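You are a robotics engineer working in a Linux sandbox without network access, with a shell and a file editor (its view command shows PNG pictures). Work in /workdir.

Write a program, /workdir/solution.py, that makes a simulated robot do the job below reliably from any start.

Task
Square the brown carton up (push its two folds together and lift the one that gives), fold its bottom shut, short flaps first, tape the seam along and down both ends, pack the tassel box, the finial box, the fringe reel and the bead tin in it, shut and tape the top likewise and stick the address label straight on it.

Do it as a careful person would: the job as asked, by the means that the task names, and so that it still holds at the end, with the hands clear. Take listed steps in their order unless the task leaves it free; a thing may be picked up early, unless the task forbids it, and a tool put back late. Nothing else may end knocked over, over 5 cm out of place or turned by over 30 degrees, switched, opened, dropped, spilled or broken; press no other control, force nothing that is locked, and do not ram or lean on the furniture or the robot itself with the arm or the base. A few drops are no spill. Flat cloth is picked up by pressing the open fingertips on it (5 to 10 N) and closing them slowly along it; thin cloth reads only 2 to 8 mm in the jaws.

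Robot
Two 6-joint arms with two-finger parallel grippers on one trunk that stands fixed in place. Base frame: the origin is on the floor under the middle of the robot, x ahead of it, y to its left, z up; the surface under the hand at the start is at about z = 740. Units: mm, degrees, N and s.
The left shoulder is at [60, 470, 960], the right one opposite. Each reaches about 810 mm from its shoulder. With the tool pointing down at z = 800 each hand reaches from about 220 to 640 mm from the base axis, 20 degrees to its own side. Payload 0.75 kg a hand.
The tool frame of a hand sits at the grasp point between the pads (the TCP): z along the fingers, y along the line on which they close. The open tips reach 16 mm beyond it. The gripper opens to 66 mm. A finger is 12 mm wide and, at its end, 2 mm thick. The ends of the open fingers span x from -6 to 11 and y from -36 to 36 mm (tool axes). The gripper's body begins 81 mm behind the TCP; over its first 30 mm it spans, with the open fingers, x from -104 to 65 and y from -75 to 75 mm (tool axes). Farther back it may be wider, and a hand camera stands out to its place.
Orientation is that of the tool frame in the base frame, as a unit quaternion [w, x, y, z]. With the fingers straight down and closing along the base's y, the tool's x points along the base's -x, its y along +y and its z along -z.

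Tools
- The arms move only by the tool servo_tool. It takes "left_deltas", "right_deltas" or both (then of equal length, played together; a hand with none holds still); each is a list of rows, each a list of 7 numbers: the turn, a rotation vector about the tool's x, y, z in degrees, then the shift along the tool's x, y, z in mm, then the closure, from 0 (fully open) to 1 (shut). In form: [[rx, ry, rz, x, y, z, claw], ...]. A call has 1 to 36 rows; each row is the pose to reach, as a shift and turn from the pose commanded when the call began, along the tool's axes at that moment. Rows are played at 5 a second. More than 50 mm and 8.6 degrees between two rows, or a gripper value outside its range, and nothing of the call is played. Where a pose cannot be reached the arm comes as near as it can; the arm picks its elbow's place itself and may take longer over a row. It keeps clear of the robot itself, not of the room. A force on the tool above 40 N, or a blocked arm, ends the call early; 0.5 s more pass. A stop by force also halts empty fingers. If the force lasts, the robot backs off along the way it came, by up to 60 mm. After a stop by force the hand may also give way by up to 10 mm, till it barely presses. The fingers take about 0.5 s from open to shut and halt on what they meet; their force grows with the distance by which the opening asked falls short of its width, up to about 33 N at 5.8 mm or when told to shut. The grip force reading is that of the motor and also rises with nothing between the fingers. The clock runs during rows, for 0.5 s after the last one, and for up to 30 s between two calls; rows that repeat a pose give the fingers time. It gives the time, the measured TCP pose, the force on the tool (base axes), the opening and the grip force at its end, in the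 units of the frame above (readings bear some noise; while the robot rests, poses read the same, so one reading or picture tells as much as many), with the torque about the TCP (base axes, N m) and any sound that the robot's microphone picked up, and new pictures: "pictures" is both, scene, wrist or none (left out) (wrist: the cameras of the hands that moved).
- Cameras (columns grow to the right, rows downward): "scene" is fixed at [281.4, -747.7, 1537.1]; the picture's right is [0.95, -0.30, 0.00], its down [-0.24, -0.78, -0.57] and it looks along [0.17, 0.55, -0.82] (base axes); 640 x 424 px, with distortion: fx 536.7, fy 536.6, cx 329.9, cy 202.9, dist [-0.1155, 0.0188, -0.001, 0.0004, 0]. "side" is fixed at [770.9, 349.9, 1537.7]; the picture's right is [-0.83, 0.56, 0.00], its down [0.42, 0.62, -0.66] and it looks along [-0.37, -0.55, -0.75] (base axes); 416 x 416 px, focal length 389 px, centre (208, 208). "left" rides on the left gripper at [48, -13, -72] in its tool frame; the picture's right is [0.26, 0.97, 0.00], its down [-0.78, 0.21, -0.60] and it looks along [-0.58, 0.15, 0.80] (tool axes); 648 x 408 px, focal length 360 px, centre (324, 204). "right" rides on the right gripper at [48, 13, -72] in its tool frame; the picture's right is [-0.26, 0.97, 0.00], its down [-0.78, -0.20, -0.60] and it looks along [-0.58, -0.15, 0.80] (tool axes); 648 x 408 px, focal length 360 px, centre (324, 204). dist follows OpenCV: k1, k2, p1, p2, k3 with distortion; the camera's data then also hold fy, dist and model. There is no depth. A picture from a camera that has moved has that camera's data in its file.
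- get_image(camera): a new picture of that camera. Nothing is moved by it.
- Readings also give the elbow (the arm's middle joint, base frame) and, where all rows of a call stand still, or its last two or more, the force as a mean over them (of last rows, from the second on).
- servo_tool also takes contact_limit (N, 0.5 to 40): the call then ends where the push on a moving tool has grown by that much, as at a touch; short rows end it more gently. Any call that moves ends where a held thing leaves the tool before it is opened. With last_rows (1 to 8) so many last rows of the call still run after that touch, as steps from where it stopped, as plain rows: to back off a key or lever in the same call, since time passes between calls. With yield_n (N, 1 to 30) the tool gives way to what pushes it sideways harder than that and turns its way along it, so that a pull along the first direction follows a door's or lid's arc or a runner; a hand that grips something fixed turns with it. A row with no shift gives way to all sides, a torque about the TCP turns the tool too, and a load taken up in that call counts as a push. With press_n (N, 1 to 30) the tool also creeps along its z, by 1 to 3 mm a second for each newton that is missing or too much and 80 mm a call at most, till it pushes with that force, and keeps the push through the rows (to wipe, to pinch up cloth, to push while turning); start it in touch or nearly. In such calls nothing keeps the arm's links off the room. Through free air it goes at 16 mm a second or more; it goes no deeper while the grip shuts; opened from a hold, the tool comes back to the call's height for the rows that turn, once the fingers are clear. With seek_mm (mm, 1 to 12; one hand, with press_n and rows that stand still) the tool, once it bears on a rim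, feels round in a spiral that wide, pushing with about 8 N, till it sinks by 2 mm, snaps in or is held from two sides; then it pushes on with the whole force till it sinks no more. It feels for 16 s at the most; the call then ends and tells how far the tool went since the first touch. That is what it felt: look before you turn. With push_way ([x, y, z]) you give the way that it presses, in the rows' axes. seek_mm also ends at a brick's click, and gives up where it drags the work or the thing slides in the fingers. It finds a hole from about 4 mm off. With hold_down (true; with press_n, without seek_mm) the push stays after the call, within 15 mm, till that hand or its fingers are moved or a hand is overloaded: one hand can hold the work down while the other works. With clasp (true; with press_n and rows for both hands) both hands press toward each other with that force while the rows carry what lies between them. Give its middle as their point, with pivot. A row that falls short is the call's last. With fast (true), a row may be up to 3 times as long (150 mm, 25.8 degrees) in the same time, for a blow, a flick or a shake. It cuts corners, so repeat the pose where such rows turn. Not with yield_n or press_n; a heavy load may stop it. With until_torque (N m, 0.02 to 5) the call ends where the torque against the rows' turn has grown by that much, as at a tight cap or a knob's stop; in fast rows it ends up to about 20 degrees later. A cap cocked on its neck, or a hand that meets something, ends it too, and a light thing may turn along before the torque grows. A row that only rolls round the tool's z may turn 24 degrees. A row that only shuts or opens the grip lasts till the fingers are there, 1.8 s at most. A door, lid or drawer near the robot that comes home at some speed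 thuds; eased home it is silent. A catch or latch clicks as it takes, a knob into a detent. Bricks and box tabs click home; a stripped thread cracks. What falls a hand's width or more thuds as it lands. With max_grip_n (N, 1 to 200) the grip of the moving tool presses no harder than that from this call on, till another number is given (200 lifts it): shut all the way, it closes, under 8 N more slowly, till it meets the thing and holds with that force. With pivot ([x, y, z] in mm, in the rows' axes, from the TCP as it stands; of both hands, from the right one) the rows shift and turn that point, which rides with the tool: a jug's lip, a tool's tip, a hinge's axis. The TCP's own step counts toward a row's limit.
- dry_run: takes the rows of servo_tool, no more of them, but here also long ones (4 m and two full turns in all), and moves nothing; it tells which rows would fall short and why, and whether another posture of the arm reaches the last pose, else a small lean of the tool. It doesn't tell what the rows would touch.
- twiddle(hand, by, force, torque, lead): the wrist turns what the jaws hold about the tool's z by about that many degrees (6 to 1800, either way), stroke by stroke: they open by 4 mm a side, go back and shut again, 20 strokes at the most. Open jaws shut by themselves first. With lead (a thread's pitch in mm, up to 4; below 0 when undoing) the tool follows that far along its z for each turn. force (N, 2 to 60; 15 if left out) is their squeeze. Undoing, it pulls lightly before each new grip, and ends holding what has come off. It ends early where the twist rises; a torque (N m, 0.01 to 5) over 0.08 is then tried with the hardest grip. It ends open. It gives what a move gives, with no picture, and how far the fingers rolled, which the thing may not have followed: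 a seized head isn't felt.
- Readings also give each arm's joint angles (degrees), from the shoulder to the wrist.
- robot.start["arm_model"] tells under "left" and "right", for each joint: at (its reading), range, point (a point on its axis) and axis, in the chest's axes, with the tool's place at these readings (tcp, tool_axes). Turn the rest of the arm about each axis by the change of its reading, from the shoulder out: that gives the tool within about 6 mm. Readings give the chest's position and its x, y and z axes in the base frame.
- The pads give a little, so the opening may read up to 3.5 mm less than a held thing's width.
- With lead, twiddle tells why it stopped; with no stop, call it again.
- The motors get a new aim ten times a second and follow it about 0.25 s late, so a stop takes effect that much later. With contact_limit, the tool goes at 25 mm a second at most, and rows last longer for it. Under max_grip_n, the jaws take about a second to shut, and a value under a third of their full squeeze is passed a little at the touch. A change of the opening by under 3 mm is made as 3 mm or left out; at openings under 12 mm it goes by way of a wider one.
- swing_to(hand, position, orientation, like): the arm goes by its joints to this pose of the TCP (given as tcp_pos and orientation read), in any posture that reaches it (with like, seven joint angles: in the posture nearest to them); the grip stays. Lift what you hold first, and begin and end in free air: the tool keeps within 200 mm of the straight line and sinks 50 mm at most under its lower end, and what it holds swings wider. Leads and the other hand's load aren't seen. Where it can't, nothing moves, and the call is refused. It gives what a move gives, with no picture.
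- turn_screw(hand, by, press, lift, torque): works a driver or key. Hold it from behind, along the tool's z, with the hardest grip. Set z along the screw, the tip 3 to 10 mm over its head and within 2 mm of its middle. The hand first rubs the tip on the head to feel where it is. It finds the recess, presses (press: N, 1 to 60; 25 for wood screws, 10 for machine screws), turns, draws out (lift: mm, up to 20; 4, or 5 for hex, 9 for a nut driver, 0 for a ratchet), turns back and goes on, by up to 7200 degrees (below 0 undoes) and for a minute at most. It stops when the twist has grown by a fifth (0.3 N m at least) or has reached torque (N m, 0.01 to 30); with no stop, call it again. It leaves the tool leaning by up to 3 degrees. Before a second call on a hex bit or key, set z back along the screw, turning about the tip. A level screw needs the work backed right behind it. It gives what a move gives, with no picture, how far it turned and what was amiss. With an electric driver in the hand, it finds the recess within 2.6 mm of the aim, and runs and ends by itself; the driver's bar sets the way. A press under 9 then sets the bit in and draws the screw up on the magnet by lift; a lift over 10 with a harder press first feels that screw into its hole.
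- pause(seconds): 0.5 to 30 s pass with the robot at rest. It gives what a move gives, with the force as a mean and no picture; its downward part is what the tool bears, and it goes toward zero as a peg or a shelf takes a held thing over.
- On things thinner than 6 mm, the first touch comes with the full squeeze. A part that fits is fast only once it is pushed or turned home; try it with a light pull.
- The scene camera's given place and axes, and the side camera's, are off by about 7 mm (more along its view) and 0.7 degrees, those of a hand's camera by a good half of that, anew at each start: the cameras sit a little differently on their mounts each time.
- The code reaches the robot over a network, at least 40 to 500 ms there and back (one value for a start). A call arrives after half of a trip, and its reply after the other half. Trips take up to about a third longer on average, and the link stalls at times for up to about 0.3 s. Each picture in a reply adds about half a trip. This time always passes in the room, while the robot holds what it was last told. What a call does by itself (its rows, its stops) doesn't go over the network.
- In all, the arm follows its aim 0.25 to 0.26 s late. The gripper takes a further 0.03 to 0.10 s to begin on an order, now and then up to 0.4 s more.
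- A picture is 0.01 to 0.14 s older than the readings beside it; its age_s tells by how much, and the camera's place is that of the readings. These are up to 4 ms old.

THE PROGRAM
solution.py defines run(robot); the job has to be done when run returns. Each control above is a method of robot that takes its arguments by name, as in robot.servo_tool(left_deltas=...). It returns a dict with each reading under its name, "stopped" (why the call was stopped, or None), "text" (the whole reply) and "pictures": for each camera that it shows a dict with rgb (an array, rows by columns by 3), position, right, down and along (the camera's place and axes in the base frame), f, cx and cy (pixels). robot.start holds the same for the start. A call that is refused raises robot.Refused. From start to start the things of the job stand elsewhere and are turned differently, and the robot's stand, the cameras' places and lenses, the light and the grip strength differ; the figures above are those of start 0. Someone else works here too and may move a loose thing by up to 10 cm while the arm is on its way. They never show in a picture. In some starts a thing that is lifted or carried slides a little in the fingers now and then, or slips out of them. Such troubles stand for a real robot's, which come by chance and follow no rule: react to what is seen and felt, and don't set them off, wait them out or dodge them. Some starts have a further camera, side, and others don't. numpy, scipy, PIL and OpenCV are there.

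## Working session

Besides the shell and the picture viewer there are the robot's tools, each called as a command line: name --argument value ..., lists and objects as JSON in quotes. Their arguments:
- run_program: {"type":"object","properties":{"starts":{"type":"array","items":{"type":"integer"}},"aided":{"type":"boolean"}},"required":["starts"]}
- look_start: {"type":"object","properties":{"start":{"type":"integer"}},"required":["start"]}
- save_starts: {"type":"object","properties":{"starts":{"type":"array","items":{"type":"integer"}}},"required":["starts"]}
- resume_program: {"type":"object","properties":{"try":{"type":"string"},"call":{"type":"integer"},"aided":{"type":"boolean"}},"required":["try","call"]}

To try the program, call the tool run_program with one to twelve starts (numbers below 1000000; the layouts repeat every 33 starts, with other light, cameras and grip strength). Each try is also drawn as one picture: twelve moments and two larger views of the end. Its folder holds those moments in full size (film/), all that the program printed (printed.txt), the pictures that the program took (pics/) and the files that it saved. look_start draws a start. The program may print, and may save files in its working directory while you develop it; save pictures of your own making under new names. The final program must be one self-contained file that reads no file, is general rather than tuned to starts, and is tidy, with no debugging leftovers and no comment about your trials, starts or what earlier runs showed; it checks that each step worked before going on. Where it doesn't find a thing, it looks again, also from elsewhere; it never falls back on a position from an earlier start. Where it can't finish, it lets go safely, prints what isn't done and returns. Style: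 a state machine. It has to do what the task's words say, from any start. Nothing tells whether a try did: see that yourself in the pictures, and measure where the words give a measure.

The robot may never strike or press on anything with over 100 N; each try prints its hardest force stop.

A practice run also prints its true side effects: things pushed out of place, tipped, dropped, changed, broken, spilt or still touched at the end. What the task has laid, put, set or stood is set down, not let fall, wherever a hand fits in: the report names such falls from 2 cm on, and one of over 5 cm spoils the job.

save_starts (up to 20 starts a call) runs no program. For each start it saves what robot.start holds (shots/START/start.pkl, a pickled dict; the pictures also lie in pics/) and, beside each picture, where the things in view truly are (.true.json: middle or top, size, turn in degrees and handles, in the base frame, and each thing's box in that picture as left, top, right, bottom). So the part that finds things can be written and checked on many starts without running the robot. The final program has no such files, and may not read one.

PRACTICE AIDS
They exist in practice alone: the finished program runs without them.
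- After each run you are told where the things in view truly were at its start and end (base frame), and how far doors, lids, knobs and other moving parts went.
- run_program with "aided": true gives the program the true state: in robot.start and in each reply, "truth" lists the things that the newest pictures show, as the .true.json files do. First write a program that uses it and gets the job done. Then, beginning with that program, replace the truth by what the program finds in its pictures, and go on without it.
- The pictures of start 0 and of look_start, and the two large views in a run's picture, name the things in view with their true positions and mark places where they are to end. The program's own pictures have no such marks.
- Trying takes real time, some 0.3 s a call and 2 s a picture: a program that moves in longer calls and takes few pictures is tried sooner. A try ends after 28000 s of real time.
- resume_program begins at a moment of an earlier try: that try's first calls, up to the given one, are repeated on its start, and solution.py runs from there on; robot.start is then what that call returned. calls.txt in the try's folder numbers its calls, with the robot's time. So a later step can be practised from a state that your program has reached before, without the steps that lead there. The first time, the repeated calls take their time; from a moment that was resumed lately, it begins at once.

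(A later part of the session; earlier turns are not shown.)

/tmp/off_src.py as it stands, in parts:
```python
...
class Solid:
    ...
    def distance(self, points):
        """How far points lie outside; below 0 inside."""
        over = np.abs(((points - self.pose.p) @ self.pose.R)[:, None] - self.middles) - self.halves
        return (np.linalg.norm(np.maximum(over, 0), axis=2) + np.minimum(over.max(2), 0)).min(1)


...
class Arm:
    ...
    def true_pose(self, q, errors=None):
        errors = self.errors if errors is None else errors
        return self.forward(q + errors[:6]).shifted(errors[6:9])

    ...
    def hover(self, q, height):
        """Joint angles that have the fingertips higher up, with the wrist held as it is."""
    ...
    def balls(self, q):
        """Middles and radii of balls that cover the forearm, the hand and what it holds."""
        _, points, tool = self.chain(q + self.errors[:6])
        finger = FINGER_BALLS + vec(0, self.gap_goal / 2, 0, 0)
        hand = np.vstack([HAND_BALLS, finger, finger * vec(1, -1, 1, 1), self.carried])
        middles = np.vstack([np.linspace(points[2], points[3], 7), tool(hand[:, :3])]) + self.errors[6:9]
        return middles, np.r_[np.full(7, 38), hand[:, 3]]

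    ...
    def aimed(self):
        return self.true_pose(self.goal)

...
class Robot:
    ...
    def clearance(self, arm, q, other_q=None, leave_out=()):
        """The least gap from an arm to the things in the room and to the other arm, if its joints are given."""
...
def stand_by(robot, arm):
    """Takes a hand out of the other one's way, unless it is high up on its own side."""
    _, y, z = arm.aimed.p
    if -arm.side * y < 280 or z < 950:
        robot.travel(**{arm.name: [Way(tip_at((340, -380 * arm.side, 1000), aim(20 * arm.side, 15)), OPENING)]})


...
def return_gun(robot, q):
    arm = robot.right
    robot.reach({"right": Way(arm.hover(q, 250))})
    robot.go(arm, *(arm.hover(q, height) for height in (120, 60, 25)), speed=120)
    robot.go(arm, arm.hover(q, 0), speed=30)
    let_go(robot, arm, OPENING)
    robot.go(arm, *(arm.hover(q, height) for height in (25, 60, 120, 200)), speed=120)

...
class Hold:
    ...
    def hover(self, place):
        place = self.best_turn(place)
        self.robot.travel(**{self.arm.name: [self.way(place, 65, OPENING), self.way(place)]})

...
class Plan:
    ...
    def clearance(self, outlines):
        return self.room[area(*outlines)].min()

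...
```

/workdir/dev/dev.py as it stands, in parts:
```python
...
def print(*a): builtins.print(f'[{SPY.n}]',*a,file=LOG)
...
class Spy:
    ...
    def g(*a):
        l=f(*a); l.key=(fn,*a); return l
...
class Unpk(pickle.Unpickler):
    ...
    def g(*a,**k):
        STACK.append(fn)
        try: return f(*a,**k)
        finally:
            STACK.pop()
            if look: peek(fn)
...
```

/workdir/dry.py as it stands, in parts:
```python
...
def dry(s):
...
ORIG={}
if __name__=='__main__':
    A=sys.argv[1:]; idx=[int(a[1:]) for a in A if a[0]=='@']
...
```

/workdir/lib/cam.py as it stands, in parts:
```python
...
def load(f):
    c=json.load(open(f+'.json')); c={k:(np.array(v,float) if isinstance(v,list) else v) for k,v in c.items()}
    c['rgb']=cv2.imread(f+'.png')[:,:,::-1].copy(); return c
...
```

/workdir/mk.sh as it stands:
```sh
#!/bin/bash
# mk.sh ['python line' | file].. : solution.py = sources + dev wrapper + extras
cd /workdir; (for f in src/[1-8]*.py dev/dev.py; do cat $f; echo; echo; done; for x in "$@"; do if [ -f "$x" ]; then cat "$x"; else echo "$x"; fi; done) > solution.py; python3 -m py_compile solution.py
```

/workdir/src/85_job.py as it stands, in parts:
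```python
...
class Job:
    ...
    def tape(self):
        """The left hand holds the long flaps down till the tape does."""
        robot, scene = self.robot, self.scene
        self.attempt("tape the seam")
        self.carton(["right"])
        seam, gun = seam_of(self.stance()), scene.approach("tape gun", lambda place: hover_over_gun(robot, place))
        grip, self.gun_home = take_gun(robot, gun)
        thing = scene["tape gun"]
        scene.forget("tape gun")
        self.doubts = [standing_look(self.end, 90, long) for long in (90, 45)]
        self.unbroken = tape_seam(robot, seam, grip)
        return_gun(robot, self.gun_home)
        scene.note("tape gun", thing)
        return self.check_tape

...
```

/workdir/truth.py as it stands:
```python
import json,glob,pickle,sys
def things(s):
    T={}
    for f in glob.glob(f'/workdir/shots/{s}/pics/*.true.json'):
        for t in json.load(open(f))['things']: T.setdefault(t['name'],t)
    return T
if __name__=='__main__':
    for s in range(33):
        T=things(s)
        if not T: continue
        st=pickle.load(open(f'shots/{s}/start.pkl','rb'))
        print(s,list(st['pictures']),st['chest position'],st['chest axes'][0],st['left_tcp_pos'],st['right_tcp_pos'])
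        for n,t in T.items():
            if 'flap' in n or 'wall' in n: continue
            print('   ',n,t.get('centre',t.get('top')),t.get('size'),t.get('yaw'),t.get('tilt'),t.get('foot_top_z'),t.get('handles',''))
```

```bash
cd /workdir; cat > /tmp/t1.py <<'E'
import sys; sys.argv=['x']
exec(open('/workdir/dry.py').read().replace("if __name__=='__main__':","if 0:"))
for s in (21,1):
    job,d=dry(s); r=job.robot; a=r.right
    print('now',a.goal.round(),a.aimed.p,'home',job.gun_home.round(),a.true_pose(job.gun_home).p,'left',r.left.aimed.p)
    end=a.hover(job.gun_home,250); print('end',end.round(),a.true_pose(end).p)
    route=r.route(a,end)
    for q in np.vstack([np.linspace(x,y,3 if i!=2 else 9) for i,(x,y) in enumerate(zip(route,route[1:]))])[::2]:
        m,rad=a.balls(q); g={n:(s.distance(m)-rad) for n,s in r.things.items()}; n=min(g,key=lambda n:g[n].min())
        print(q.round(),a.true_pose(q).p,n,g[n].min().round(),g[n].argmin(),r.clearance(a,q,r.left.goal).round())
E
python3 /tmp/t1.py 2>&1 | cut -c1-170
```

```text
tape: no free way for the right hand
#21 INCOMPLETE 239s 83c cpu8 open [420. -80.  95.] E [ 392. -160.] turn [ 388. -130.] [('tass', 'l', 15, 478, 310), ('frin', 'l', 15, 580, 358), ('drag', [420, -80], [420
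now [39. -8. 76. -2. 58. -4.] [ 416.8 -186.9 1263.8] home [ -8.  32. 126. 133.  17.  28.] [ 494.2 -484.9  741.9] left [ 392.5  -51.2 1024.7]
end [ -8.  -7. 137. 133.  17.  28.] [ 489.2 -484.3  986.1]
[39. -8. 76. -2. 58. -4.] [ 416.8 -186.9 1263.8] carton 116.0 26 91.0
[39. -8. 76. -2. 58. -4.] [ 416.8 -186.9 1263.8] carton 116.0 26 91.0
[39. -8. 76. -2. 58. -4.] [ 416.8 -186.9 1263.8] carton 116.0 26 91.0
[39. -8. 76. -2. 58. -4.] [ 416.8 -186.9 1263.8] carton 116.0 26 91.0
[ 27. -12.  87.  32.  48.   4.] [ 420.8 -194.5 1253.2] carton 159.0 26 16.0
[ 16. -16.  99.  66.  38.  12.] [ 449.5 -244.7 1267.8] carton 235.0 24 39.0
[  4. -20. 111.  99.  28.  20.] [ 484.8 -349.  1266.4] carton 264.0 12 189.0
[ -8. -24. 123. 133.  17.  28.] [ 487.4 -484.  1219.3] carton 263.0 10 263.0
[ -8. -21. 128. 133.  17.  28.] [ 491.3 -484.5 1160.4] carton 232.0 10 232.0
[ -8. -19. 133. 133.  17.  28.] [ 487.8 -484.1 1102.7] carton 196.0 12 196.0
[ -8.  -7. 137. 133.  17.  28.] [ 489.2 -484.3  986.1] carton 133.0 12 133.0
tape: no free way for the right hand
#1 INCOMPLETE 268s 95c cpu8 open [ 400. -120.   90.] E [ 392. -160.] turn [ 388. -150.] [('fini', 'l', 15, 452, 315), ('frin', 'l', 25, 552, 340), ('tass', 'l', 15, 482, 
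now [39. -8. 76. -2. 58. -4.] [ 416.8 -186.9 1263.8] home [ -8.  34. 122. 129.  15.  33.] [ 512.1 -494.8  741.9] left [ 392.5  -51.2 1024.7]
end [ -8.  -4. 132. 129.  15.  33.] [ 507.2 -494.1  986.4]
[39. -8. 76. -2. 58. -4.] [ 416.8 -186.9 1263.8] carton 116.0 26 91.0
[39. -8. 76. -2. 58. -4.] [ 416.8 -186.9 1263.8] carton 116.0 26 91.0
[39. -8. 76. -2. 58. -4.] [ 416.8 -186.9 1263.8] carton 116.0 26 91.0
[39. -8. 76. -2. 58. -4.] [ 416.8 -186.9 1263.8] carton 116.0 26 91.0
[27. -7. 90. 31. 48.  5.] [ 442.5 -187.9 1196.2] carton 103.0 26 10.0
[ 15.  -6. 104.  64.  37.  14.] [ 490.2 -240.5 1150.7] carton 119.0 24 -5.0
[  4.  -5. 118.  96.  26.  24.] [ 531.6 -353.7 1087.1] carton 120.0 24 120.0
[ -8.  -4. 132. 129.  15.  33.] [ 507.2 -494.1  986.4] leaflet 123.0 26 123.0
[ -8.  -4. 132. 129.  15.  33.] [ 507.2 -494.1  986.4] leaflet 123.0 26 123.0
[ -8.  -4. 132. 129.  15.  33.] [ 507.2 -494.1  986.4] leaflet 123.0 26 123.0
[ -8.  -4. 132. 129.  15.  33.] [ 507.2 -494.1  986.4] leaflet 123.0 26 123.0
```

```bash
cd /workdir; python3 - <<'E'
import re
p='src/85_job.py'; s=open(p).read()
s=s.replace("        return_gun(robot, self.gun_home)\n","        stand_by(robot, robot.left)\n        return_gun(robot, self.gun_home)\n")
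open(p,'w').write(s)
E
python3 dry.py 21 | cut -c1-200; ./mk.sh
```

```text
#21  618s 212c cpu20 open [420. -80.  95.] E [ 392. -160.] turn [ 388. -130.] [('tass', 'l', 15, 478, 310), ('frin', 'l', 15, 580, 358), ('drag', [420, -80], [420, -80])]
      return_gun @82-87 r.gun/leaflet:-35
      take_gun @168-171 r.gun/leaflet:-35
      return_gun @186-191 r.gun/leaflet:-35
```

run_program --starts '[18,0,2,5,11,19]' --aided true

```text
start 18: the program ran to its end; ended at 202 s after 97 calls; force stops 1, the hardest at 40 N; side effects: none; picture: runs/055_start18/film.png
truly, at the start (base frame, mm): brown carton middle [435.0, -115.0, 742.0], turned -90.0 degrees; tassel box middle [305.0, 103.0, 755.0], turned 164.0 degrees; brown carton inside top [390.0, -115.0, 828.0], turned -90.0 degrees; finial box middle [437.0, 223.0, 757.0], turned -154.0 degrees; fringe reel middle [431.0, 52.0, 759.0], turned 13.0 degrees; bead tin middle [343.0, 252.0, 757.0], turned -142.0 degrees; address label middle [540.0, 130.0, 815.0], turned -90.0 degrees; brown carton front bottom flap middle [341.0, -115.0, 742.0], turned to 0.0 degrees (shut 90.0, open 0.0); brown carton left wall middle [435.0, -80.0, 749.0], turned to 2.0 degrees (shut 90.0, open 0.0); brown carton left bottom flap middle [345.0, -80.0, 749.0], turned to 0.0 degrees (shut 90.0, open 0.0); brown carton back wall middle [435.0, -285.0, 752.0], turned to 178.0 degrees (shut 90.0, open 0.0); brown carton back bottom flap middle [341.0, -285.0, 752.0], turned to 0.0 degrees (shut 90.0, open 0.0); brown carton left top flap middle [525.0, -80.0, 749.0], turned to 0.0 degrees (shut 90.0, open 0.0); brown carton front top flap middle [529.0, -115.0, 742.0], turned to 0.0 degrees (shut 90.0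, open 0.0); brown carton back top flap middle [529.0, -285.0, 752.0], turned to 0.0 degrees (shut 90.0, open 0.0); label feeder middle [566.0, 130.0, 777.0], turned -90.0 degrees
truly, at the end (base frame, mm): brown carton middle [404.0, -67.0, 742.0], turned -88.0 degrees; tassel box middle [409.0, 317.0, 755.0], turned 151.0 degrees; brown carton inside top [359.0, -69.0, 828.0], turned -88.0 degrees; finial box middle [437.0, 223.0, 757.0], turned -154.0 degrees; fringe reel middle [293.0, 176.0, 759.0], turned -17.0 degrees; bead tin middle [343.0, 252.0, 757.0], turned -142.0 degrees; address label middle [540.0, 130.0, 815.0], turned -90.0 degrees; red tape gun middle [459.0, -533.0, 769.0], turned 5.0 degrees; label feeder middle [566.0, 130.0, 777.0], turned -90.0 degrees; brown carton back wall middle [411.0, -237.0, 752.0], turned to 178.0 degrees (shut 90.0, open 0.0); brown carton back bottom flap middle [317.0, -241.0, 751.0], turned to 0.3 degrees (shut 90.0, open 0.0); brown carton back top flap middle [504.0, -233.0, 751.0], turned to 0.3 degrees (shut 90.0, open 0.0); brown carton left wall middle [403.0, -32.0, 749.0], turned to 2.0 degrees (shut 90.0, open 0.0); brown carton left bottom flap middle [313.0, -36.0, 748.0], turned to 0.3 degrees (shut 90.0, open 0.0); brown carton left top flap middle [492.0, -29.0, 748.0], turned to 0.3 degrees (shut 90.0, open 0.0)
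truly, parts that move: brown carton front bottom flap turns from 90 (shut) to 0 (open) degrees: 0 at the start, 0 to 0 on the way, 0 at the end; brown carton left wall turns from 90 (shut) to 0 (open) degrees: 2 at the start, 2 to 2.1 on the way, 2 at the end; brown carton left bottom flap turns from 90 (shut) to 0 (open) degrees: 0 at the start, 0 to 0.3 on the way, 0.3 at the end; brown carton back wall turns from 90 (shut) to 0 (open) degrees: 178 at the start, 177.9 to 178 on the way, 178 at the end; brown carton back bottom flap turns from 90 (shut) to 0 (open) degrees: 0 at the start, 0 to 0.3 on the way, 0.3 at the end; brown carton left top flap turns from 90 (shut) to 0 (open) degrees: 0 at the start, 0 to 0.3 on the way, 0.3 at the end; brown carton front top flap turns from 90 (shut) to 0 (open) degrees: 0 at the start, 0 to 0 on the way, 0 at the end; brown carton back top flap turns from 90 (shut) to 0 (open) degrees: 0 at the start, 0 to 0.3 on the way, 0.3 at the end

start 0: the program ran to its end; ended at 271 s after 117 calls; force stops 0; side effects: none; picture: runs/055_start0/film.png
truly, at the start (base frame, mm): brown carton middle [435.0, -215.0, 742.0], turned -90.0 degrees; tassel box middle [320.0, -10.0, 755.0], turned -2.0 degrees; brown carton inside top [390.0, -215.0, 828.0], turned -90.0 degrees; finial box middle [403.0, 46.0, 757.0], turned 93.0 degrees; fringe reel middle [416.0, -36.0, 759.0], turned -8.0 degrees; bead tin middle [416.0, 168.0, 757.0], turned 120.0 degrees; address label middle [540.0, 30.0, 815.0], turned -90.0 degrees; label feeder middle [566.0, 30.0, 777.0], turned -90.0 degrees; brown carton left bottom flap middle [345.0, -180.0, 749.0], turned to 0.0 degrees (shut 90.0, open 0.0); brown carton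 front bottom flap middle [341.0, -215.0, 742.0], turned to 0.0 degrees (shut 90.0, open 0.0); brown carton left wall middle [435.0, -180.0, 749.0], turned to 2.0 degrees (shut 90.0, open 0.0); brown carton back bottom flap middle [341.0, -385.0, 752.0], turned to 0.0 degrees (shut 90.0, open 0.0); brown carton back wall middle [435.0, -385.0, 752.0], turned to 178.0 degrees (shut 90.0, open 0.0); brown carton left top flap middle [525.0, -180.0, 749.0], turned to 0.0 degrees (shut 90.0, open 0.0); brown carton front top flap middle [529.0, -215.0, 742.0], turned to 0.0 degrees (shut 90.0, open 0.0); brown carton right bottom flap middle [345.0, -420.0, 745.0], turned to -0.0 degrees (shut 90.0, open 0.0)
truly, at the end (base frame, mm): brown carton middle [377.0, -190.0, 742.0], turned -92.0 degrees; tassel box middle [521.0, 167.0, 755.0], turned -30.0 degrees; brown carton inside top [332.0, -188.0, 828.0], turned -92.0 degrees; finial box middle [399.0, 47.0, 757.0], turned 94.0 degrees; fringe reel middle [377.0, 242.0, 759.0], turned 53.0 degrees; bead tin middle [416.0, 168.0, 757.0], turned 120.0 degrees; address label middle [540.0, 30.0, 815.0], turned -90.0 degrees; brown carton right wall middle [369.0, -395.0, 745.0], turned to 2.0 degrees (shut 90.0, open 0.0); red tape gun middle [459.0, -633.0, 769.0], turned 5.0 degrees; brown carton back wall middle [370.0, -359.0, 752.0], turned to 178.0 degrees (shut 90.0, open 0.0); brown carton back bottom flap middle [277.0, -356.0, 751.0], turned to 0.2 degrees (shut 90.0, open 0.0); brown carton right top flap middle [459.0, -398.0, 745.0], turned to 0.1 degrees (shut 90.0, open 0.0); label feeder middle [566.0, 30.0, 777.0], turned -90.0 degrees; brown carton back top flap middle [464.0, -363.0, 751.0], turned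 to 0.2 degrees (shut 90.0, open 0.0); brown carton left wall middle [378.0, -155.0, 749.0], turned to 2.0 degrees (shut 90.0, open 0.0); brown carton left bottom flap middle [288.0, -151.0, 748.0], turned to 0.2 degrees (shut 90.0, open 0.0)
truly, parts that move: brown carton left bottom flap turns from 90 (shut) to 0 (open) degrees: 0 at the start, 0 to 0.2 on the way, 0.2 at the end; brown carton front bottom flap turns from 90 (shut) to 0 (open) degrees: 0 at the start, 0 to 0 on the way, 0 at the end; brown carton left wall turns from 90 (shut) to 0 (open) degrees: 2 at the start, 2 to 2 on the way, 2 at the end; brown carton back bottom flap turns from 90 (shut) to 0 (open) degrees: 0 at the start, 0 to 0.2 on the way, 0.2 at the end; brown carton back wall turns from 90 (shut) to 0 (open) degrees: 178 at the start, 178 to 178 on the way, 178 at the end; brown carton left top flap turns from 90 (shut) to 0 (open) degrees: 0 at the start, 0 to 0.2 on the way, 0.2 at the end; brown carton front top flap turns from 90 (shut) to 0 (open) degrees: 0 at the start, 0 to 0 on the way, -0 at the end; brown carton right bottom flap turns from 90 (shut) to 0 (open) degrees: -0 at the start, -0 to 0.1 on the way, 0.1 at the end

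start 2: the program ran to its end; ended at 221 s after 106 calls; force stops 0; side effects: none; picture: runs/055_start2/film.png
truly, at the start (base frame, mm): tassel box middle [284.0, 7.0, 755.0], turned 96.0 degrees; brown carton inside top [460.0, -179.0, 828.0], turned -100.0 degrees; finial box middle [383.0, 15.0, 757.0], turned -130.0 degrees; fringe reel middle [376.0, 284.0, 759.0], turned -137.0 degrees; bead tin middle [343.0, 122.0, 757.0], turned 140.0 degrees; address label middle [510.0, 83.0, 815.0], turned -111.0 degrees; label feeder middle [534.0, 74.0, 777.0], turned -111.0 degrees; brown carton left bottom flap middle [422.0, -137.0, 749.0], turned to 0.0 degrees (shut 90.0, open 0.0); brown carton front bottom flap middle [412.0, -171.0, 742.0], turned to 0.0 degrees (shut 90.0, open 0.0); brown carton back bottom flap middle [382.0, -338.0, 752.0], turned to 0.0 degrees (shut 90.0, open 0.0); brown carton left wall middle [510.0, -152.0, 749.0], turned to 2.0 degrees (shut 90.0, open 0.0); brown carton right bottom flap middle [380.0, -373.0, 745.0], turned to -0.0 degrees (shut 90.0, open 0.0); brown carton back wall middle [475.0, -354.0, 752.0], turned to 178.0 degrees (shut 90.0, open 0.0); brown carton right wall middle [468.0, -389.0, 745.0], turned to 2.0 degrees (shut 90.0, open 0.0); brown carton left top flap middle [599.0, -168.0, 749.0], turned to 0.0 degrees (shut 90.0, open 0.0); brown carton front top flap middle [596.0, -203.0, 742.0], turned to 0.0 degrees (shut 90.0, open 0.0)
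truly, at the end (base frame, mm): brown carton middle [377.0, -151.0, 742.0], turned -90.0 degrees; tassel box middle [520.0, 232.0, 755.0], turned 151.0 degrees; brown carton inside top [332.0, -151.0, 828.0], turned -90.0 degrees; finial box middle [427.0, 199.0, 757.0], turned 136.0 degrees; fringe reel middle [376.0, 284.0, 759.0], turned -137.0 degrees; bead tin middle [335.0, 192.0, 757.0], turned 126.0 degrees; address label middle [510.0, 83.0, 815.0], turned -111.0 degrees; label feeder middle [534.0, 74.0, 777.0], turned -111.0 degrees; brown carton right wall middle [377.0, -356.0, 745.0], turned to 2.0 degrees (shut 90.0, open 0.0); brown carton right bottom flap middle [287.0, -356.0, 745.0], turned to 0.0 degrees (shut 90.0, open 0.0); brown carton back wall middle [377.0, -321.0, 752.0], turned to 178.0 degrees (shut 90.0, open 0.0); brown carton back bottom flap middle [283.0, -321.0, 751.0], turned to 0.3 degrees (shut 90.0, open 0.0); red tape gun middle [504.0, -563.0, 769.0], turned -16.0 degrees; brown carton right top flap middle [467.0, -356.0, 745.0], turned to -0.1 degrees (shut 90.0, open 0.0); brown carton back top flap middle [471.0, -321.0, 751.0], turned to 0.4 degrees (shut 90.0, open 0.0); brown carton left wall middle [376.0, -116.0, 749.0], turned to 2.0 degrees (shut 90.0, open 0.0)
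truly, parts that move: brown carton left bottom flap turns from 90 (shut) to 0 (open) degrees: 0 at the start, 0 to 0.4 on the way, 0.3 at the end; brown carton front bottom flap turns from 90 (shut) to 0 (open) degrees: 0 at the start, -0.1 to 0 on the way, -0 at the end; brown carton back bottom flap turns from 90 (shut) to 0 (open) degrees: 0 at the start, 0 to 0.3 on the way, 0.3 at the end; brown carton left wall turns from 90 (shut) to 0 (open) degrees: 2 at the start, 2 to 2 on the way, 2 at the end; brown carton right bottom flap turns from 90 (shut) to 0 (open) degrees: -0 at the start, -0 to -0 on the way, 0 at the end; brown carton back wall turns from 90 (shut) to 0 (open) degrees: 178 at the start, 178 to 178 on the way, 178 at the end; brown carton right wall turns from 90 (shut) to 0 (open) degrees: 2 at the start, 2 to 2 on the way, 2 at the end; brown carton left top flap turns from 90 (shut) to 0 (open) degrees: 0 at the start, 0 to 0.4 on the way, 0.3 at the end

start 5: the program ran to its end; ended at 133 s after 59 calls; force stops 0; side effects: order fringe is still touched; order fringe was dropped, not set down; fringe reel was let fall 13 cm into its place; picture: runs/055_start5/film.png
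truly, at the start (base frame, mm): brown carton middle [485.0, -165.0, 742.0], turned -90.0 degrees; tassel box middle [337.0, 8.0, 755.0], turned 41.0 degrees; brown carton inside top [440.0, -165.0, 828.0], turned -90.0 degrees; finial box middle [376.0, 153.0, 757.0], turned -154.0 degrees; fringe reel middle [458.0, 59.0, 759.0], turned 89.0 degrees; bead tin middle [528.0, 212.0, 757.0], turned 35.0 degrees; address label middle [590.0, 80.0, 815.0], turned -90.0 degrees; brown carton front bottom flap middle [391.0, -165.0, 742.0], turned to 0.0 degrees (shut 90.0, open 0.0); brown carton left bottom flap middle [395.0, -130.0, 749.0], turned to 0.0 degrees (shut 90.0, open 0.0); brown carton back bottom flap middle [391.0, -335.0, 752.0], turned to 0.0 degrees (shut 90.0, open 0.0); brown carton left wall middle [485.0, -130.0, 749.0], turned to 2.0 degrees (shut 90.0, open 0.0); brown carton back wall middle [485.0, -335.0, 752.0], turned to 178.0 degrees (shut 90.0, open 0.0); brown carton right bottom flap middle [395.0, -370.0, 745.0], turned to -0.0 degrees (shut 90.0, open 0.0); brown carton right wall middle [485.0, -370.0, 745.0], turned to 2.0 degrees (shut 90.0, open 0.0); brown carton left top flap middle [575.0, -130.0, 749.0], turned to 0.0 degrees (shut 90.0, open 0.0); brown carton front top flap middle [579.0, -165.0, 742.0], turned to 0.0 degrees (shut 90.0, open 0.0)
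truly, at the end (base frame, mm): brown carton middle [485.0, -165.0, 742.0], turned -90.0 degrees; tassel box middle [337.0, 8.0, 755.0], turned 41.0 degrees; brown carton inside top [440.0, -165.0, 828.0], turned -90.0 degrees; finial box middle [453.0, 164.0, 757.0], turned -30.0 degrees; fringe reel middle [459.0, 54.0, 893.0], turned 89.0 degrees; bead tin middle [528.0, 212.0, 757.0], turned 35.0 degrees; address label middle [590.0, 80.0, 815.0], turned -90.0 degrees; label feeder middle [616.0, 80.0, 777.0], turned -90.0 degrees; brown carton left wall middle [485.0, -130.0, 749.0], turned to 2.0 degrees (shut 90.0, open 0.0); brown carton left bottom flap middle [395.0, -130.0, 749.0], turned to 0.0 degrees (shut 90.0, open 0.0); brown carton left top flap middle [575.0, -130.0, 749.0], turned to 0.0 degrees (shut 90.0, open 0.0); brown carton front bottom flap middle [391.0, -165.0, 742.0], turned to 0.0 degrees (shut 90.0, open 0.0); brown carton front top flap middle [579.0, -165.0, 742.0], turned to 0.0 degrees (shut 90.0, open 0.0); brown carton back bottom flap middle [391.0, -335.0, 752.0], turned to 0.0 degrees (shut 90.0, open 0.0); brown carton right bottom flap middle [395.0, -370.0, 745.0], turned to -0.0 degrees (shut 90.0, open 0.0); brown carton back wall middle [485.0, -335.0, 752.0], turned to 178.0 degrees (shut 90.0, open 0.0)
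truly, parts that move: brown carton front bottom flap turns from 90 (shut) to 0 (open) degrees: 0 at the start, 0 to 0 on the way, 0 at the end; brown carton left bottom flap turns from 90 (shut) to 0 (open) degrees: 0 at the start, 0 to 0 on the way, 0 at the end; brown carton back bottom flap turns from 90 (shut) to 0 (open) degrees: 0 at the start, 0 to 0 on the way, 0 at the end; brown carton left wall turns from 90 (shut) to 0 (open) degrees: 2 at the start, 2 to 2 on the way, 2 at the end; brown carton back wall turns from 90 (shut) to 0 (open) degrees: 178 at the start, 178 to 178 on the way, 178 at the end; brown carton right bottom flap turns from 90 (shut) to 0 (open) degrees: -0 at the start, -0 to -0 on the way, -0 at the end; brown carton right wall turns from 90 (shut) to 0 (open) degrees: 2 at the start, 2 to 2 on the way, 2 at the end; brown carton left top flap turns from 90 (shut) to 0 (open) degrees: 0 at the start, 0 to 0 on the way, 0 at the end

start 11: the program ran to its end; ended at 125 s after 66 calls; force stops 0; side effects: order fringe is still touched; order fringe was dropped, not set down; fringe reel was let fall 13 cm into its place; picture: runs/055_start11/film.png
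truly, at the start (base frame, mm): brown carton middle [362.0, -247.0, 742.0], turned -94.0 degrees; tassel box middle [318.0, 35.0, 755.0], turned -85.0 degrees; brown carton inside top [318.0, -245.0, 828.0], turned -94.0 degrees; finial box middle [367.0, 208.0, 757.0], turned 102.0 degrees; fringe reel middle [466.0, -31.0, 759.0], turned -88.0 degrees; bead tin middle [419.0, 108.0, 757.0], turned 124.0 degrees; address label middle [574.0, 25.0, 815.0], turned -71.0 degrees; brown carton back top flap middle [445.0, -423.0, 752.0], turned to 0.0 degrees (shut 90.0, open 0.0); brown carton back wall middle [352.0, -417.0, 752.0], turned to 178.0 degrees (shut 90.0, open 0.0); brown carton front top flap middle [456.0, -253.0, 742.0], turned to 0.0 degrees (shut 90.0, open 0.0); brown carton left top flap middle [454.0, -218.0, 749.0], turned to 0.0 degrees (shut 90.0, open 0.0); brown carton right top flap middle [439.0, -458.0, 745.0], turned to -0.0 degrees (shut 90.0, open 0.0); brown carton left wall middle [365.0, -212.0, 749.0], turned to 2.0 degrees (shut 90.0, open 0.0); brown carton right wall middle [349.0, -452.0, 745.0], turned to 2.0 degrees (shut 90.0, open 0.0); brown carton back bottom flap middle [258.0, -411.0, 752.0], turned to 0.0 degrees (shut 90.0, open 0.0); brown carton front bottom flap middle [269.0, -241.0, 742.0], turned to 0.0 degrees (shut 90.0, open 0.0)
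truly, at the end (base frame, mm): tassel box middle [467.0, 219.0, 755.0], turned -30.0 degrees; brown carton inside top [318.0, -245.0, 828.0], turned -94.0 degrees; finial box middle [367.0, 208.0, 757.0], turned 102.0 degrees; fringe reel middle [467.0, -44.0, 891.0], turned -90.0 degrees; bead tin middle [465.0, 129.0, 757.0], turned 124.0 degrees; address label middle [574.0, 25.0, 815.0], turned -71.0 degrees; label feeder middle [598.0, 33.0, 777.0], turned -71.0 degrees; brown carton left top flap middle [454.0, -218.0, 749.0], turned to 0.0 degrees (shut 90.0, open 0.0); brown carton left wall middle [365.0, -212.0, 749.0], turned to 2.0 degrees (shut 90.0, open 0.0); brown carton front top flap middle [456.0, -253.0, 742.0], turned to 0.0 degrees (shut 90.0, open 0.0); brown carton left bottom flap middle [275.0, -207.0, 749.0], turned to 0.0 degrees (shut 90.0, open 0.0); brown carton front bottom flap middle [269.0, -241.0, 742.0], turned to 0.0 degrees (shut 90.0, open 0.0); brown carton back wall middle [352.0, -417.0, 752.0], turned to 178.0 degrees (shut 90.0, open 0.0); brown carton back bottom flap middle [258.0, -411.0, 752.0], turned to 0.0 degrees (shut 90.0, open 0.0); brown carton right wall middle [349.0, -452.0, 745.0], turned to 2.0 degrees (shut 90.0, open 0.0); brown carton right bottom flap middle [260.0, -446.0, 745.0], turned to -0.0 degrees (shut 90.0, open 0.0)
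truly, parts that move: brown carton back top flap turns from 90 (shut) to 0 (open) degrees: 0 at the start, 0 to 0 on the way, 0 at the end; brown carton back wall turns from 90 (shut) to 0 (open) degrees: 178 at the start, 178 to 178 on the way, 178 at the end; brown carton front top flap turns from 90 (shut) to 0 (open) degrees: 0 at the start, 0 to 0 on the way, 0 at the end; brown carton left top flap turns from 90 (shut) to 0 (open) degrees: 0 at the start, 0 to 0 on the way, 0 at the end; brown carton right top flap turns from 90 (shut) to 0 (open) degrees: -0 at the start, -0 to -0 on the way, -0 at the end; brown carton left wall turns from 90 (shut) to 0 (open) degrees: 2 at the start, 2 to 2 on the way, 2 at the end; brown carton right wall turns from 90 (shut) to 0 (open) degrees: 2 at the start, 2 to 2 on the way, 2 at the end; brown carton back bottom flap turns from 90 (shut) to 0 (open) degrees: 0 at the start, 0 to 0 on the way, 0 at the end

start 19: the program ran to its end; ended at 181 s after 89 calls; force stops 0; side effects: none; picture: runs/055_start19/film.png
truly, at the start (base frame, mm): brown carton middle [414.0, -144.0, 742.0], turned -70.0 degrees; tassel box middle [308.0, 151.0, 755.0], turned 73.0 degrees; brown carton inside top [373.0, -159.0, 828.0], turned -70.0 degrees; finial box middle [297.0, 273.0, 757.0], turned 95.0 degrees; fringe reel middle [405.0, 111.0, 759.0], turned 97.0 degrees; bead tin middle [456.0, 207.0, 757.0], turned -106.0 degrees; address label middle [568.0, 132.0, 815.0], turned -107.0 degrees; brown carton left bottom flap middle [318.0, -141.0, 749.0], turned to 0.0 degrees (shut 90.0, open 0.0); brown carton front bottom flap middle [326.0, -176.0, 742.0], turned to 0.0 degrees (shut 90.0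, open 0.0); brown carton left wall middle [402.0, -111.0, 749.0], turned to 2.0 degrees (shut 90.0, open 0.0); label feeder middle [593.0, 124.0, 777.0], turned -107.0 degrees; brown carton left top flap middle [487.0, -80.0, 749.0], turned to 0.0 degrees (shut 90.0, open 0.0); brown carton back bottom flap middle [384.0, -335.0, 752.0], turned to 0.0 degrees (shut 90.0, open 0.0); brown carton back wall middle [473.0, -303.0, 752.0], turned to 178.0 degrees (shut 90.0, open 0.0); brown carton front top flap middle [503.0, -111.0, 742.0], turned to 0.0 degrees (shut 90.0, open 0.0); brown carton back top flap middle [561.0, -271.0, 752.0], turned to 0.0 degrees (shut 90.0, open 0.0)
truly, at the end (base frame, mm): brown carton middle [395.0, -92.0, 742.0], turned -72.0 degrees; tassel box middle [395.0, 290.0, 755.0], turned 150.0 degrees; brown carton inside top [353.0, -106.0, 828.0], turned -72.0 degrees; finial box middle [297.0, 273.0, 757.0], turned 95.0 degrees; fringe reel middle [366.0, 196.0, 759.0], turned 142.0 degrees; bead tin middle [456.0, 207.0, 757.0], turned -106.0 degrees; address label middle [568.0, 132.0, 815.0], turned -107.0 degrees; red tape gun middle [435.0, -531.0, 769.0], turned 4.0 degrees; brown carton back bottom flap middle [359.0, -283.0, 752.0], turned to -0.0 degrees (shut 90.0, open 0.0); brown carton back wall middle [448.0, -253.0, 752.0], turned to 178.0 degrees (shut 90.0, open 0.0); label feeder middle [593.0, 124.0, 777.0], turned -107.0 degrees; brown carton left top flap middle [469.0, -30.0, 748.0], turned to 0.3 degrees (shut 90.0, open 0.0); brown carton left wall middle [384.0, -58.0, 749.0], turned to 2.0 degrees (shut 90.0, open 0.0); brown carton back top flap middle [537.0, -223.0, 752.0], turned to -0.1 degrees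 (shut 90.0, open 0.0)
truly, parts that move: brown carton left bottom flap turns from 90 (shut) to 0 (open) degrees: 0 at the start, 0 to 0.3 on the way, 0.3 at the end; brown carton front bottom flap turns from 90 (shut) to 0 (open) degrees: 0 at the start, 0 to 0 on the way, 0 at the end; brown carton left wall turns from 90 (shut) to 0 (open) degrees: 2 at the start, 2 to 2 on the way, 2 at the end; brown carton left top flap turns from 90 (shut) to 0 (open) degrees: 0 at the start, -0.2 to 0.3 on the way, 0.3 at the end; brown carton back bottom flap turns from 90 (shut) to 0 (open) degrees: 0 at the start, -0.1 to 0 on the way, -0 at the end; brown carton back wall turns from 90 (shut) to 0 (open) degrees: 178 at the start, 178 to 178 on the way, 178 at the end; brown carton front top flap turns from 90 (shut) to 0 (open) degrees: 0 at the start, 0 to 0.6 on the way, 0 at the end; brown carton back top flap turns from 90 (shut) to 0 (open) degrees: 0 at the start, -0.1 to 0 on the way, -0.1 at the end
```

```bash
cd /workdir; cut -c1-190 runs/055_start18/log.txt | grep -v '^\[[0-9]*\] ==' | head -50; for s in 5 11; do echo "--- $s"; cut -c1-190 runs/055_start$s/log.txt | tail -16; done
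```

```text
[23]    calibrated cpu16 {'carton': array([-3.8, -1.6, -0.5]), 'label': array([-1.5, -3.1, -0.3]), 'tape gun': array([-6.7, -1.9, -0.5]), 'tassel box': array([-1.3, -1. , -0.2]), 'fringe ree
[26]    see tassel box [303.1 101.6 164. ] off [-1.9 -1.4 -0. ] cpu0.0 
[35]    see fringe reel [429.4  49.8  -0. ] off [-1.6 -2.2 -0. ] cpu0.0 
[47]    after drag_carton: lying 384 -147 88 z742 t0 bb=0 bt=0 fb=0 ft=0 lb=0 lt=0 lw=2
[50]    see carton [ 380.9 -150.7   87.4    2.1] off [-3.1 -3.7 -0.6] cpu0.1 lying 384 -147 88 z742 t0 bb=0 bt=0 fb=0 lb=0 lt=0 lw=2 rb=-0 rt=-0
[54]    ! ['square_carton'] ['stopped in row 26 (right hand): the force on the tool passed its limit at 40 N (the readings are from after the stop); the commanded pose is now the m']
[56]    after square_carton: tilted 403 -112 93 z813 t37 bb=0 bt=0 lb=0 lt=0 lw=2 rb=-0 rt=-0
[56] square_up: stopped in row 26 (right hand): the force on the tool passed its limit at 40 N (the readings are from after the stop); the commanded pose is now the measured one
[61]    see carton [ 399.5 -110.9   92.5    2.5] off None cpu0.3 ?
[70]    after square_carton: lying 404 -95 93 z742 t0 bb=0 bt=0 fb=0 lb=0 lt=0 lw=2
[73]    see carton [400.  -97.6  91.9   3. ] off [-4.  -2.6 -1.1] cpu0.2 lying 404 -95 93 z742 t0 bb=0 bt=0 lb=0 lt=0 lw=2 rb=0 rt=0
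[82]    after square_carton: lying 404 -81 92 z742 t0 bb=0 bt=0 fb=0 ft=0 lb=0 lt=0 lw=2
[85]    see carton [400.1 -83.4  91.5   2.8] off [-3.9 -2.4 -0.5] cpu0.3 lying 404 -81 92 z742 t0 bb=0 bt=0 lb=0 lt=0 lw=2
[94]    after square_carton: lying 404 -67 92 z742 t0 bb=0 bt=0 fb=0 ft=0 lb=0 lt=0 lw=2
[97]    see carton [400.3 -70.   91.5   2.8] off [-3.7 -3.  -0.5] cpu0.2 lying 404 -67 92 z742 t0 bb=0 bt=0 lb=0 lt=0 lw=2
[97] Not done, from 'square_up' on: cannot square the carton up
[97] END t=202 lying 404 -67 92 z742 t0 bb=0 bt=0 fb=0 ft=0 lb=0 lt=0 lw=2 rb=0 rt=0
--- 5
[37]    see fringe reel [459.1  58.   -0. ] off [ 1.1 -1.  -0. ] cpu0.0 
[39] make_room: the fringe reel is not between the fingers
[41] == make_room bottom t=100
[42]    ! ['hover'] ['heard: thud']
[43]    see fringe reel [460.2  52.2   0. ] off [ 1.2 -0.8  0. ] cpu0.0 
[45] make_room: the fringe reel is not between the fingers
[47] == make_room bottom t=111
[49]    see fringe reel [462.6  50.3  -0. ] off [ 0.6 -0.7 -0. ] cpu0.0 
[51] make_room: the fringe reel is not between the fingers
[53] == make_room bottom t=122
[54]    ! ['hover'] ['heard: thud']
[55]    see fringe reel [464.7  46.1  -0. ] off [ 1.7 -0.9 -0. ] cpu0.0 
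[57] make_room: the fringe reel is not between the fingers
[59] == make_room bottom t=132
[59] Not done, from 'make_room' on: cannot set the fringe reel aside
[59] END t=132 lying 485 -165 90 z742 t0 bb=0 bt=0 fb=0 ft=0 lb=0 lt=0 lw=2 rb=-0 rt=-0
--- 11
[46] make_room: the fringe reel is not between the fingers
[48] == make_room bottom t=95
[49]    ! ['hover'] ['heard: thud']
[50]    see fringe reel [466.9 -34.8  -0. ] off [-1.1  3.2 -0. ] cpu0.0 
[52] make_room: the fringe reel is not between the fingers
[54] == make_room bottom t=105
[55]    ! ['hover'] ['heard: thud']
[56]    see fringe reel [472.2 -40.3  -0. ] off [-0.8  3.7 -0. ] cpu0.0 
[58] make_room: the fringe reel is not between the fingers
[60] == make_room bottom t=115
[61]    ! ['hover'] ['heard: thud']
[62]    see fringe reel [472.5 -46.3   0. ] off [-0.5  2.7  0. ] cpu0.0 
[64] make_room: the fringe reel is not between the fingers
[66] == make_room bottom t=125
[66] Not done, from 'make_room' on: cannot set the fringe reel aside
[66] END t=125 lying 362 -247 86 z742 t0 bb=0 bt=0 fb=0 ft=0 lb=0 lt=0 lw=2 rb=-0 rt=-0
```

```bash
cd /workdir; cat > mv.py <<'E'
# mv.py RUNDIR first last [hands]: the recorded moves
import sys,pickle,glob,numpy as np
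np.set_printoptions(precision=0,suppress=True,linewidth=200)
def recs(run):
    f=open(glob.glob(f'/workdir/runs/{run}*/moves.pkl')[0],'rb'); out=[]
    while True:
        try: out.append(pickle.load(f))
        except EOFError: return out
I=lambda v:' '.join(f'{x:.0f}' for x in v)
if __name__=='__main__':
    a,b=map(int,sys.argv[2:4]); H=sys.argv[4] if len(sys.argv)>4 else 'lr'
    for r in recs(sys.argv[1]):
        if r[0]=='move' and a<=r[1]<=b:
            print(r[1],r[2][-1][:9] if r[2] else '',*(f"| {h[0]} {I(d['tip'])} lag {I(d['lag'])} F {I(d['F'])} g{d['gap']:.1f}" for h,d in r[4].items() if h[0] in H))
E
python3 mv.py 055_start18 51 68; python3 mv.py 055_start5 38 39 l;  python3 mv.py 055_start11 45 46 l; python3 mv.py 055_start18 37 37 l; for s in 0 2 19; do grep -E 'after (square|drag)|see carton' runs/055_start$s/log.txt | cut -c1-110 | head -7; done
```

```text
51 square_ca | l 377 -8 805 lag -0 -2 1 F -8 7 3 g0.0 | r 369 -427 817 lag 0 1 -0 F 2 -2 3 g60.1
52 square_ca | l 378 -25 744 lag 1 2 0 F -7 8 5 g0.0 | r 368 -407 756 lag -1 -2 -2 F 5 -2 -0 g60.1
53 square_ca | l 378 -25 745 lag 2 1 1 F -6 10 6 g0.0 | r 368 -405 790 lag -2 -6 -1 F -2 -4 -7 g60.5
54 square_ca | l 386 -16 741 lag 9 10 -3 F 1 1 2 g0.0 | r 414 -279 929 lag 0 0 0 F 9 1 2 g60.5
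57  | l 394 8 754 lag 9 12 -3 F 7 -10 -6 g0.0 | r 412 -283 954 lag -0 3 7 F -1 0 -7 g60.1
58  | l 397 6 876 lag 12 10 -2 F 8 -8 -5 g0.0 | r 412 -284 967 lag -0 3 8 F 5 1 -3 g60.1
59 look_from | l 357 59 1020 lag 10 10 -1 F 1 -0 -5 g66.0 | r 349 -516 1024 lag -0 5 4 F -6 4 -3 g66.0
62 square_ca | l 391 42 805 lag 8 10 1 F 1 -1 3 g0.0 | r 414 -383 824 lag 2 6 6 F 1 -0 3 g60.1
63 square_ca | l 395 25 746 lag 11 12 2 F -6 8 4 g0.0 | r 413 -359 765 lag 2 6 6 F 2 -1 2 g60.1
64 square_ca | l 395 25 746 lag 11 12 2 F -6 7 3 g0.0 | r 411 -353 797 lag 0 6 5 F 1 -0 -6 g60.1
65 square_ca | l 395 23 746 lag 11 11 2 F -5 5 3 g0.0 | r 399 -185 906 lag -4 2 3 F -8 -7 -1 g60.1
66 square_ca | l 388 125 892 lag 8 12 -2 F 0 -0 -5 g0.0 | r 400 -186 906 lag -3 2 3 F -7 -7 -1 g60.1
67 square_ca | l 388 125 893 lag 8 12 -1 F 0 -1 -5 g0.0 | r 396 -80 873 lag -2 1 2 F -9 -11 -1 g60.1
68 square_ca | l 389 125 894 lag 9 13 -0 F 0 -2 -6 g0.0 | r 401 -187 979 lag -2 5 8 F 7 6 -1 g60.1
38 pick | l 458 56 754 lag -1 -2 1 F 1 0 4 g66.1
39 pick | l 456 57 751 lag -3 -1 -2 F -2 1 3 g47.6
45 pick | l 461 -29 751 lag -4 -1 -2 F -13 14 2 g65.7
46 pick | l 462 -28 750 lag -3 -1 -3 F -6 7 3 g47.7
37 pick | l 427 48 753 lag -2 -2 -0 F -1 0 4 g49.1
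[58]    after drag_carton: lying 386 -213 88 z742 t0 bb=0 bt=0 fb=0 ft=0 lb=0 lw=2 rb=-0
[61]    see carton [ 385.5 -210.5   88.3    2.8] off [-0.5  2.5  0.3] cpu0.1 lying 386 -213 88 z742 t0 bb=0 lb
[66]    after drag_carton: lying 375 -228 88 z742 t0 bb=0 bt=0 fb=0 ft=0 lw=2 rb=-0 rt=-0
[69]    see carton [ 375.  -225.5   88.     2.5] off [-0.   2.5  0. ] cpu0.1 lying 375 -228 88 z742 t0 bb=0 lb
[78]    after square_carton: lying 376 -219 88 z742 t0 bb=0 bt=0 ft=0 lb=0 lt=0 lw=2
[81]    see carton [ 375.2 -216.    88.5    3. ] off [-0.8  3.   0.5] cpu0.2 lying 376 -219 88 z742 t0 bb=0 bt
[90]    after square_carton: lying 376 -211 88 z742 t0 bb=0 bt=0 ft=-0 lb=0 lt=0 lw=2
[56]    after drag_carton: lying 366 -181 87 z742 t0 bb=0 bt=0 fb=0 ft=0 lb=0 lw=2 rb=-0
[59]    see carton [ 369.5 -184.9   86.5    2.4] off [ 3.5 -3.9 -0.5] cpu0.1 lying 366 -181 87 z742 t0 fb=0 lb
[65]    after square_carton: lying 376 -175 90 z742 t0 bb=0 bt=0 fb=0 ft=0 lb=0 lt=0 lw=2 rt=-0
[70]    see carton [ 379.4 -178.    90.1    2.2] off [ 3.4 -3.   0.1] cpu0.3 lying 376 -175 90 z742 t0 bb=0 fb
[79]    after square_carton: lying 377 -167 90 z742 t0 bb=0 bt=0 ft=0 lb=0 lt=0 lw=2
[82]    see carton [ 379.3 -170.    89.8    2.3] off [ 2.3 -3.  -0.2] cpu0.2 lying 377 -167 90 z742 t0 bb=0 bt
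[91]    after square_carton: lying 377 -158 90 z742 t0 bb=0 bt=0 ft=0 lb=0 lt=0 lw=2
[48]    after square_carton: tilted 407 -115 111 z817 t38 bb=0 bt=0 fb=-0 ft=-0 lb=0 lt=0 lw=2
[53]    see carton [ 409.6 -114.   109.3    2.8] off None cpu0.3 ?
[62]    after square_carton: lying 402 -112 108 z742 t0 bb=-0 bt=-0 fb=0 ft=0 lb=0 lt=0 lw=2
[65]    see carton [ 405.4 -104.2  109.3    1.9] off [3.4 7.8 1.3] cpu0.2 lying 402 -112 108 z742 t0 bb=-0 bt=
[74]    after square_carton: lying 399 -102 109 z742 t0 bb=-0 bt=-0 fb=0 ft=0 lb=0 lt=0 lw=2
[77]    see carton [401.3 -94.5 109.4   1.5] off [2.3 7.5 0.4] cpu0.2 lying 399 -102 109 z742 t0 bb=-0 bt=-0 l
[86]    after square_carton: lying 395 -92 108 z742 t0 bb=-0 bt=-0 fb=0 ft=0 lb=0 lt=0 lw=2
```

```bash
cd /workdir; for r in 010 011 012 014 015; do echo == $r; grep -n "def \|Way\|go(\|move(" runs/${r}_start18/solution.py | tail -0; done; awk '/^def run/,0' runs/015_start18/solution.py | head -40; awk '/^def run/,0' runs/011_start18/solution.py | head -40; cat runs/011_start18/printed.txt | cut -c1-170 | head -24
```

```text
== 010
== 011
== 012
== 014
== 015
def run(robot):
    d=Dev(robot,state=(14,99)); r=d.r; L,R=r.left,r.right
    r.go(R,Way(R.aimed.shifted(vec(0,15,-18)),push=(0,0,-10))); d.show(['right']); d.pic('side',tag='135')
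    for i in range(4):
        r.go(R,Way(R.aimed.shifted(vec(0,-20,14)))); d.show(['right']); d.pic('side',tag='back')
    r.go(R,R.aimed.shifted(vec(0,-40,50)),speed=75); d.pic('side',tag='off'); d.save()
    d.spy.pause(seconds=20); d.pic('side',tag='later')


def run(robot):
    d=Dev(robot,state=(10,51)); r=d.r; L,R=r.left,r.right
    X=443; yh=-188; RR=aim(90,15); RL=aim(-85,38,-90)
    r.go(L,L.aimed.shifted(vec(-50,10,20)),L.aimed.shifted(vec(-60,10,130)),Way(L.joints_for(tip_at((395,62,860),RL)),gap=0),tip_at((395,62,760),RL),tip_at((395,57,744),RL))
    d.show(['left']); d.pic('side',tag='ready')
    def at(t,k=8,z=0): return tip_at((X-20,yh-170*np.cos(np.radians(t))+k,741+170*np.sin(np.radians(t))+z),RR)
    r.go(R,at(12,-20,60),at(12,-20),at(12))
    def arc(th0,th1,**k):
        r.go(R,*[at(t,**k) for t in np.linspace(th0,th1,5)[1:]]); d.show(); d.pic('side',tag=str(th1)); d.save()
    arc(12,40);arc(40,70,k=12);arc(70,90,k=15,z=-4)
    arc(90,70,k=12);arc(70,50);arc(50,30)
    r.go(R,R.aimed.shifted(vec(0,-80,30)),speed=75); d.show(); d.pic('side',tag='off'); d.save()


[52]  l tip [397.8  57.1 745.2] err [2.7 0.1 1.3] [ 0.1 -0.3 -0.1] F [-5.7  5.9  6.4] gap 0.0 j [ 40  41 100  72  28 -17]
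[53] ready F [443.0, -68.0, 742.0] -88.0 0 in [398.0, -69.0, 828.0] -88.0 fb=0 ft=0 lb=1 lt=0 lw=12 rb=-0 rw=12
[55]  l tip [398.   56.8 744.1] err [ 2.9 -0.1  0. ] [-0.1 -0.2  0.2] F [-2.8  3.8  3.3] gap 0.0 j [ 40  41 100  72  28 -18]
[55]  r tip [ 423.8 -317.3  847.5] err [ 0.8 -7.  -2.7] [-0.4  0.1 -0.4] F [-1.1 -4.3 -5.2] gap 66.0 j [ 16  14 113  18  48 -85]
[56] 40 F [444.0, -63.0, 742.0] -88.0 0 in [399.0, -64.0, 828.0] -88.0 bb=0 bw=140 fb=0 lb=1 lt=0 lw=40 rb=-0 rt=-0 rw=40
== checkpoint 56 
[57]  l tip [398.   57.2 743.1] err [ 2.9  0.2 -0.9] [ 0.  -0.2  0.3] F [-2.3  2.7  3. ] gap 0.0 j [ 40  41 100  72  28 -18]
[57]  r tip [ 424.2 -240.6  900.4] err [ 1.2 -6.4 -0.3] [-0.1 -0.  -0.5] F [-9.4 -6.8 -1.3] gap 66.0 j [ 26  13 102  15  56 -70]
[58] 70 F [444.0, -63.0, 742.0] -88.0 0 in [400.0, -65.0, 829.0] -88.0 bb=0 bt=0 bw=107 fb=0 lb=1 lt=0 lw=73 rb=1 rt=-0 rw=73
== checkpoint 58 
[59]  l tip [403.   61.4 743.1] err [ 7.8  4.4 -0.9] [ 0.  -0.2  1. ] F [-1.3  4.6  2.9] gap 0.0 j [ 39  41 100  72  28 -18]
[59]  r tip [ 429.2 -186.6  906.4] err [  6.1 -13.3  -0.5] [-1.2 -0.1 -1. ] F [ -9.  -11.9   0. ] gap 66.0 j [ 33  18  94  12  59 -61]
[60] 90 F [450.0, -77.0, 743.0] -88.0 1 in [400.0, -65.0, 829.0] -88.0 bb=0 bw=83 fb=0 lb=1 lt=0 lw=97 rb=4 rt=-0 rw=97
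== checkpoint 60 
[61]  l tip [399.5  58.4 743.1] err [ 4.3  1.4 -0.9] [ 0.  -0.2  0.5] F [-2.   3.8  3.5] gap 0.0 j [ 40  41 100  72  28 -18]
[61]  r tip [ 425.4 -234.6  900.6] err [ 2.5 -0.5 -0.2] [0.2 0.1 0. ] F [10.9  5.4 -1.7] gap 66.0 j [ 27  14 102  15  57 -70]
[62] 70 F [447.0, -62.0, 742.0] -87.0 0 in [400.0, -65.0, 829.0] -88.0 bb=0 bt=0 bw=106 fb=0 lb=1 lt=0 lw=74 rb=2 rt=-0 rw=74
== checkpoint 62 
[63]  l tip [398.4  58.1 742.2] err [ 3.4  1.  -1.8] [ 0.1 -0.1  0.4] F [-2.4  2.5  3. ] gap 0.0 j [ 40  41 100  72  28 -18]
[63]  r tip [ 424.9 -288.   873.8] err [1.8 1.3 2.6] [ 0.  -0.5 -0.1] F [2.7 1.  3.4] gap 66.0 j [ 20  13 109  17  52 -79]
[64] 50 F [446.0, -62.0, 742.0] -88.0 0 in [400.0, -65.0, 829.0] -88.0 bb=0 bt=0 bw=126 fb=0 lb=1 lt=0 lw=54 rb=2 rt=-0 rw=54
== checkpoint 64 
[65]  l tip [399.   57.6 742.6] err [ 3.9  0.6 -1.3] [ 0.1 -0.2  0.3] F [-1.4  3.5  3.3] gap 0.0 j [ 40  41 100  72  28 -18]
[65]  r tip [ 424.3 -329.4  827.1] err [ 1.2 -2.1  1.1] [-0.2 -0.4 -0.2] F [ 1.8 -1.1  4.8] gap 66.0 j [ 14  16 115  19  45 -89]
```

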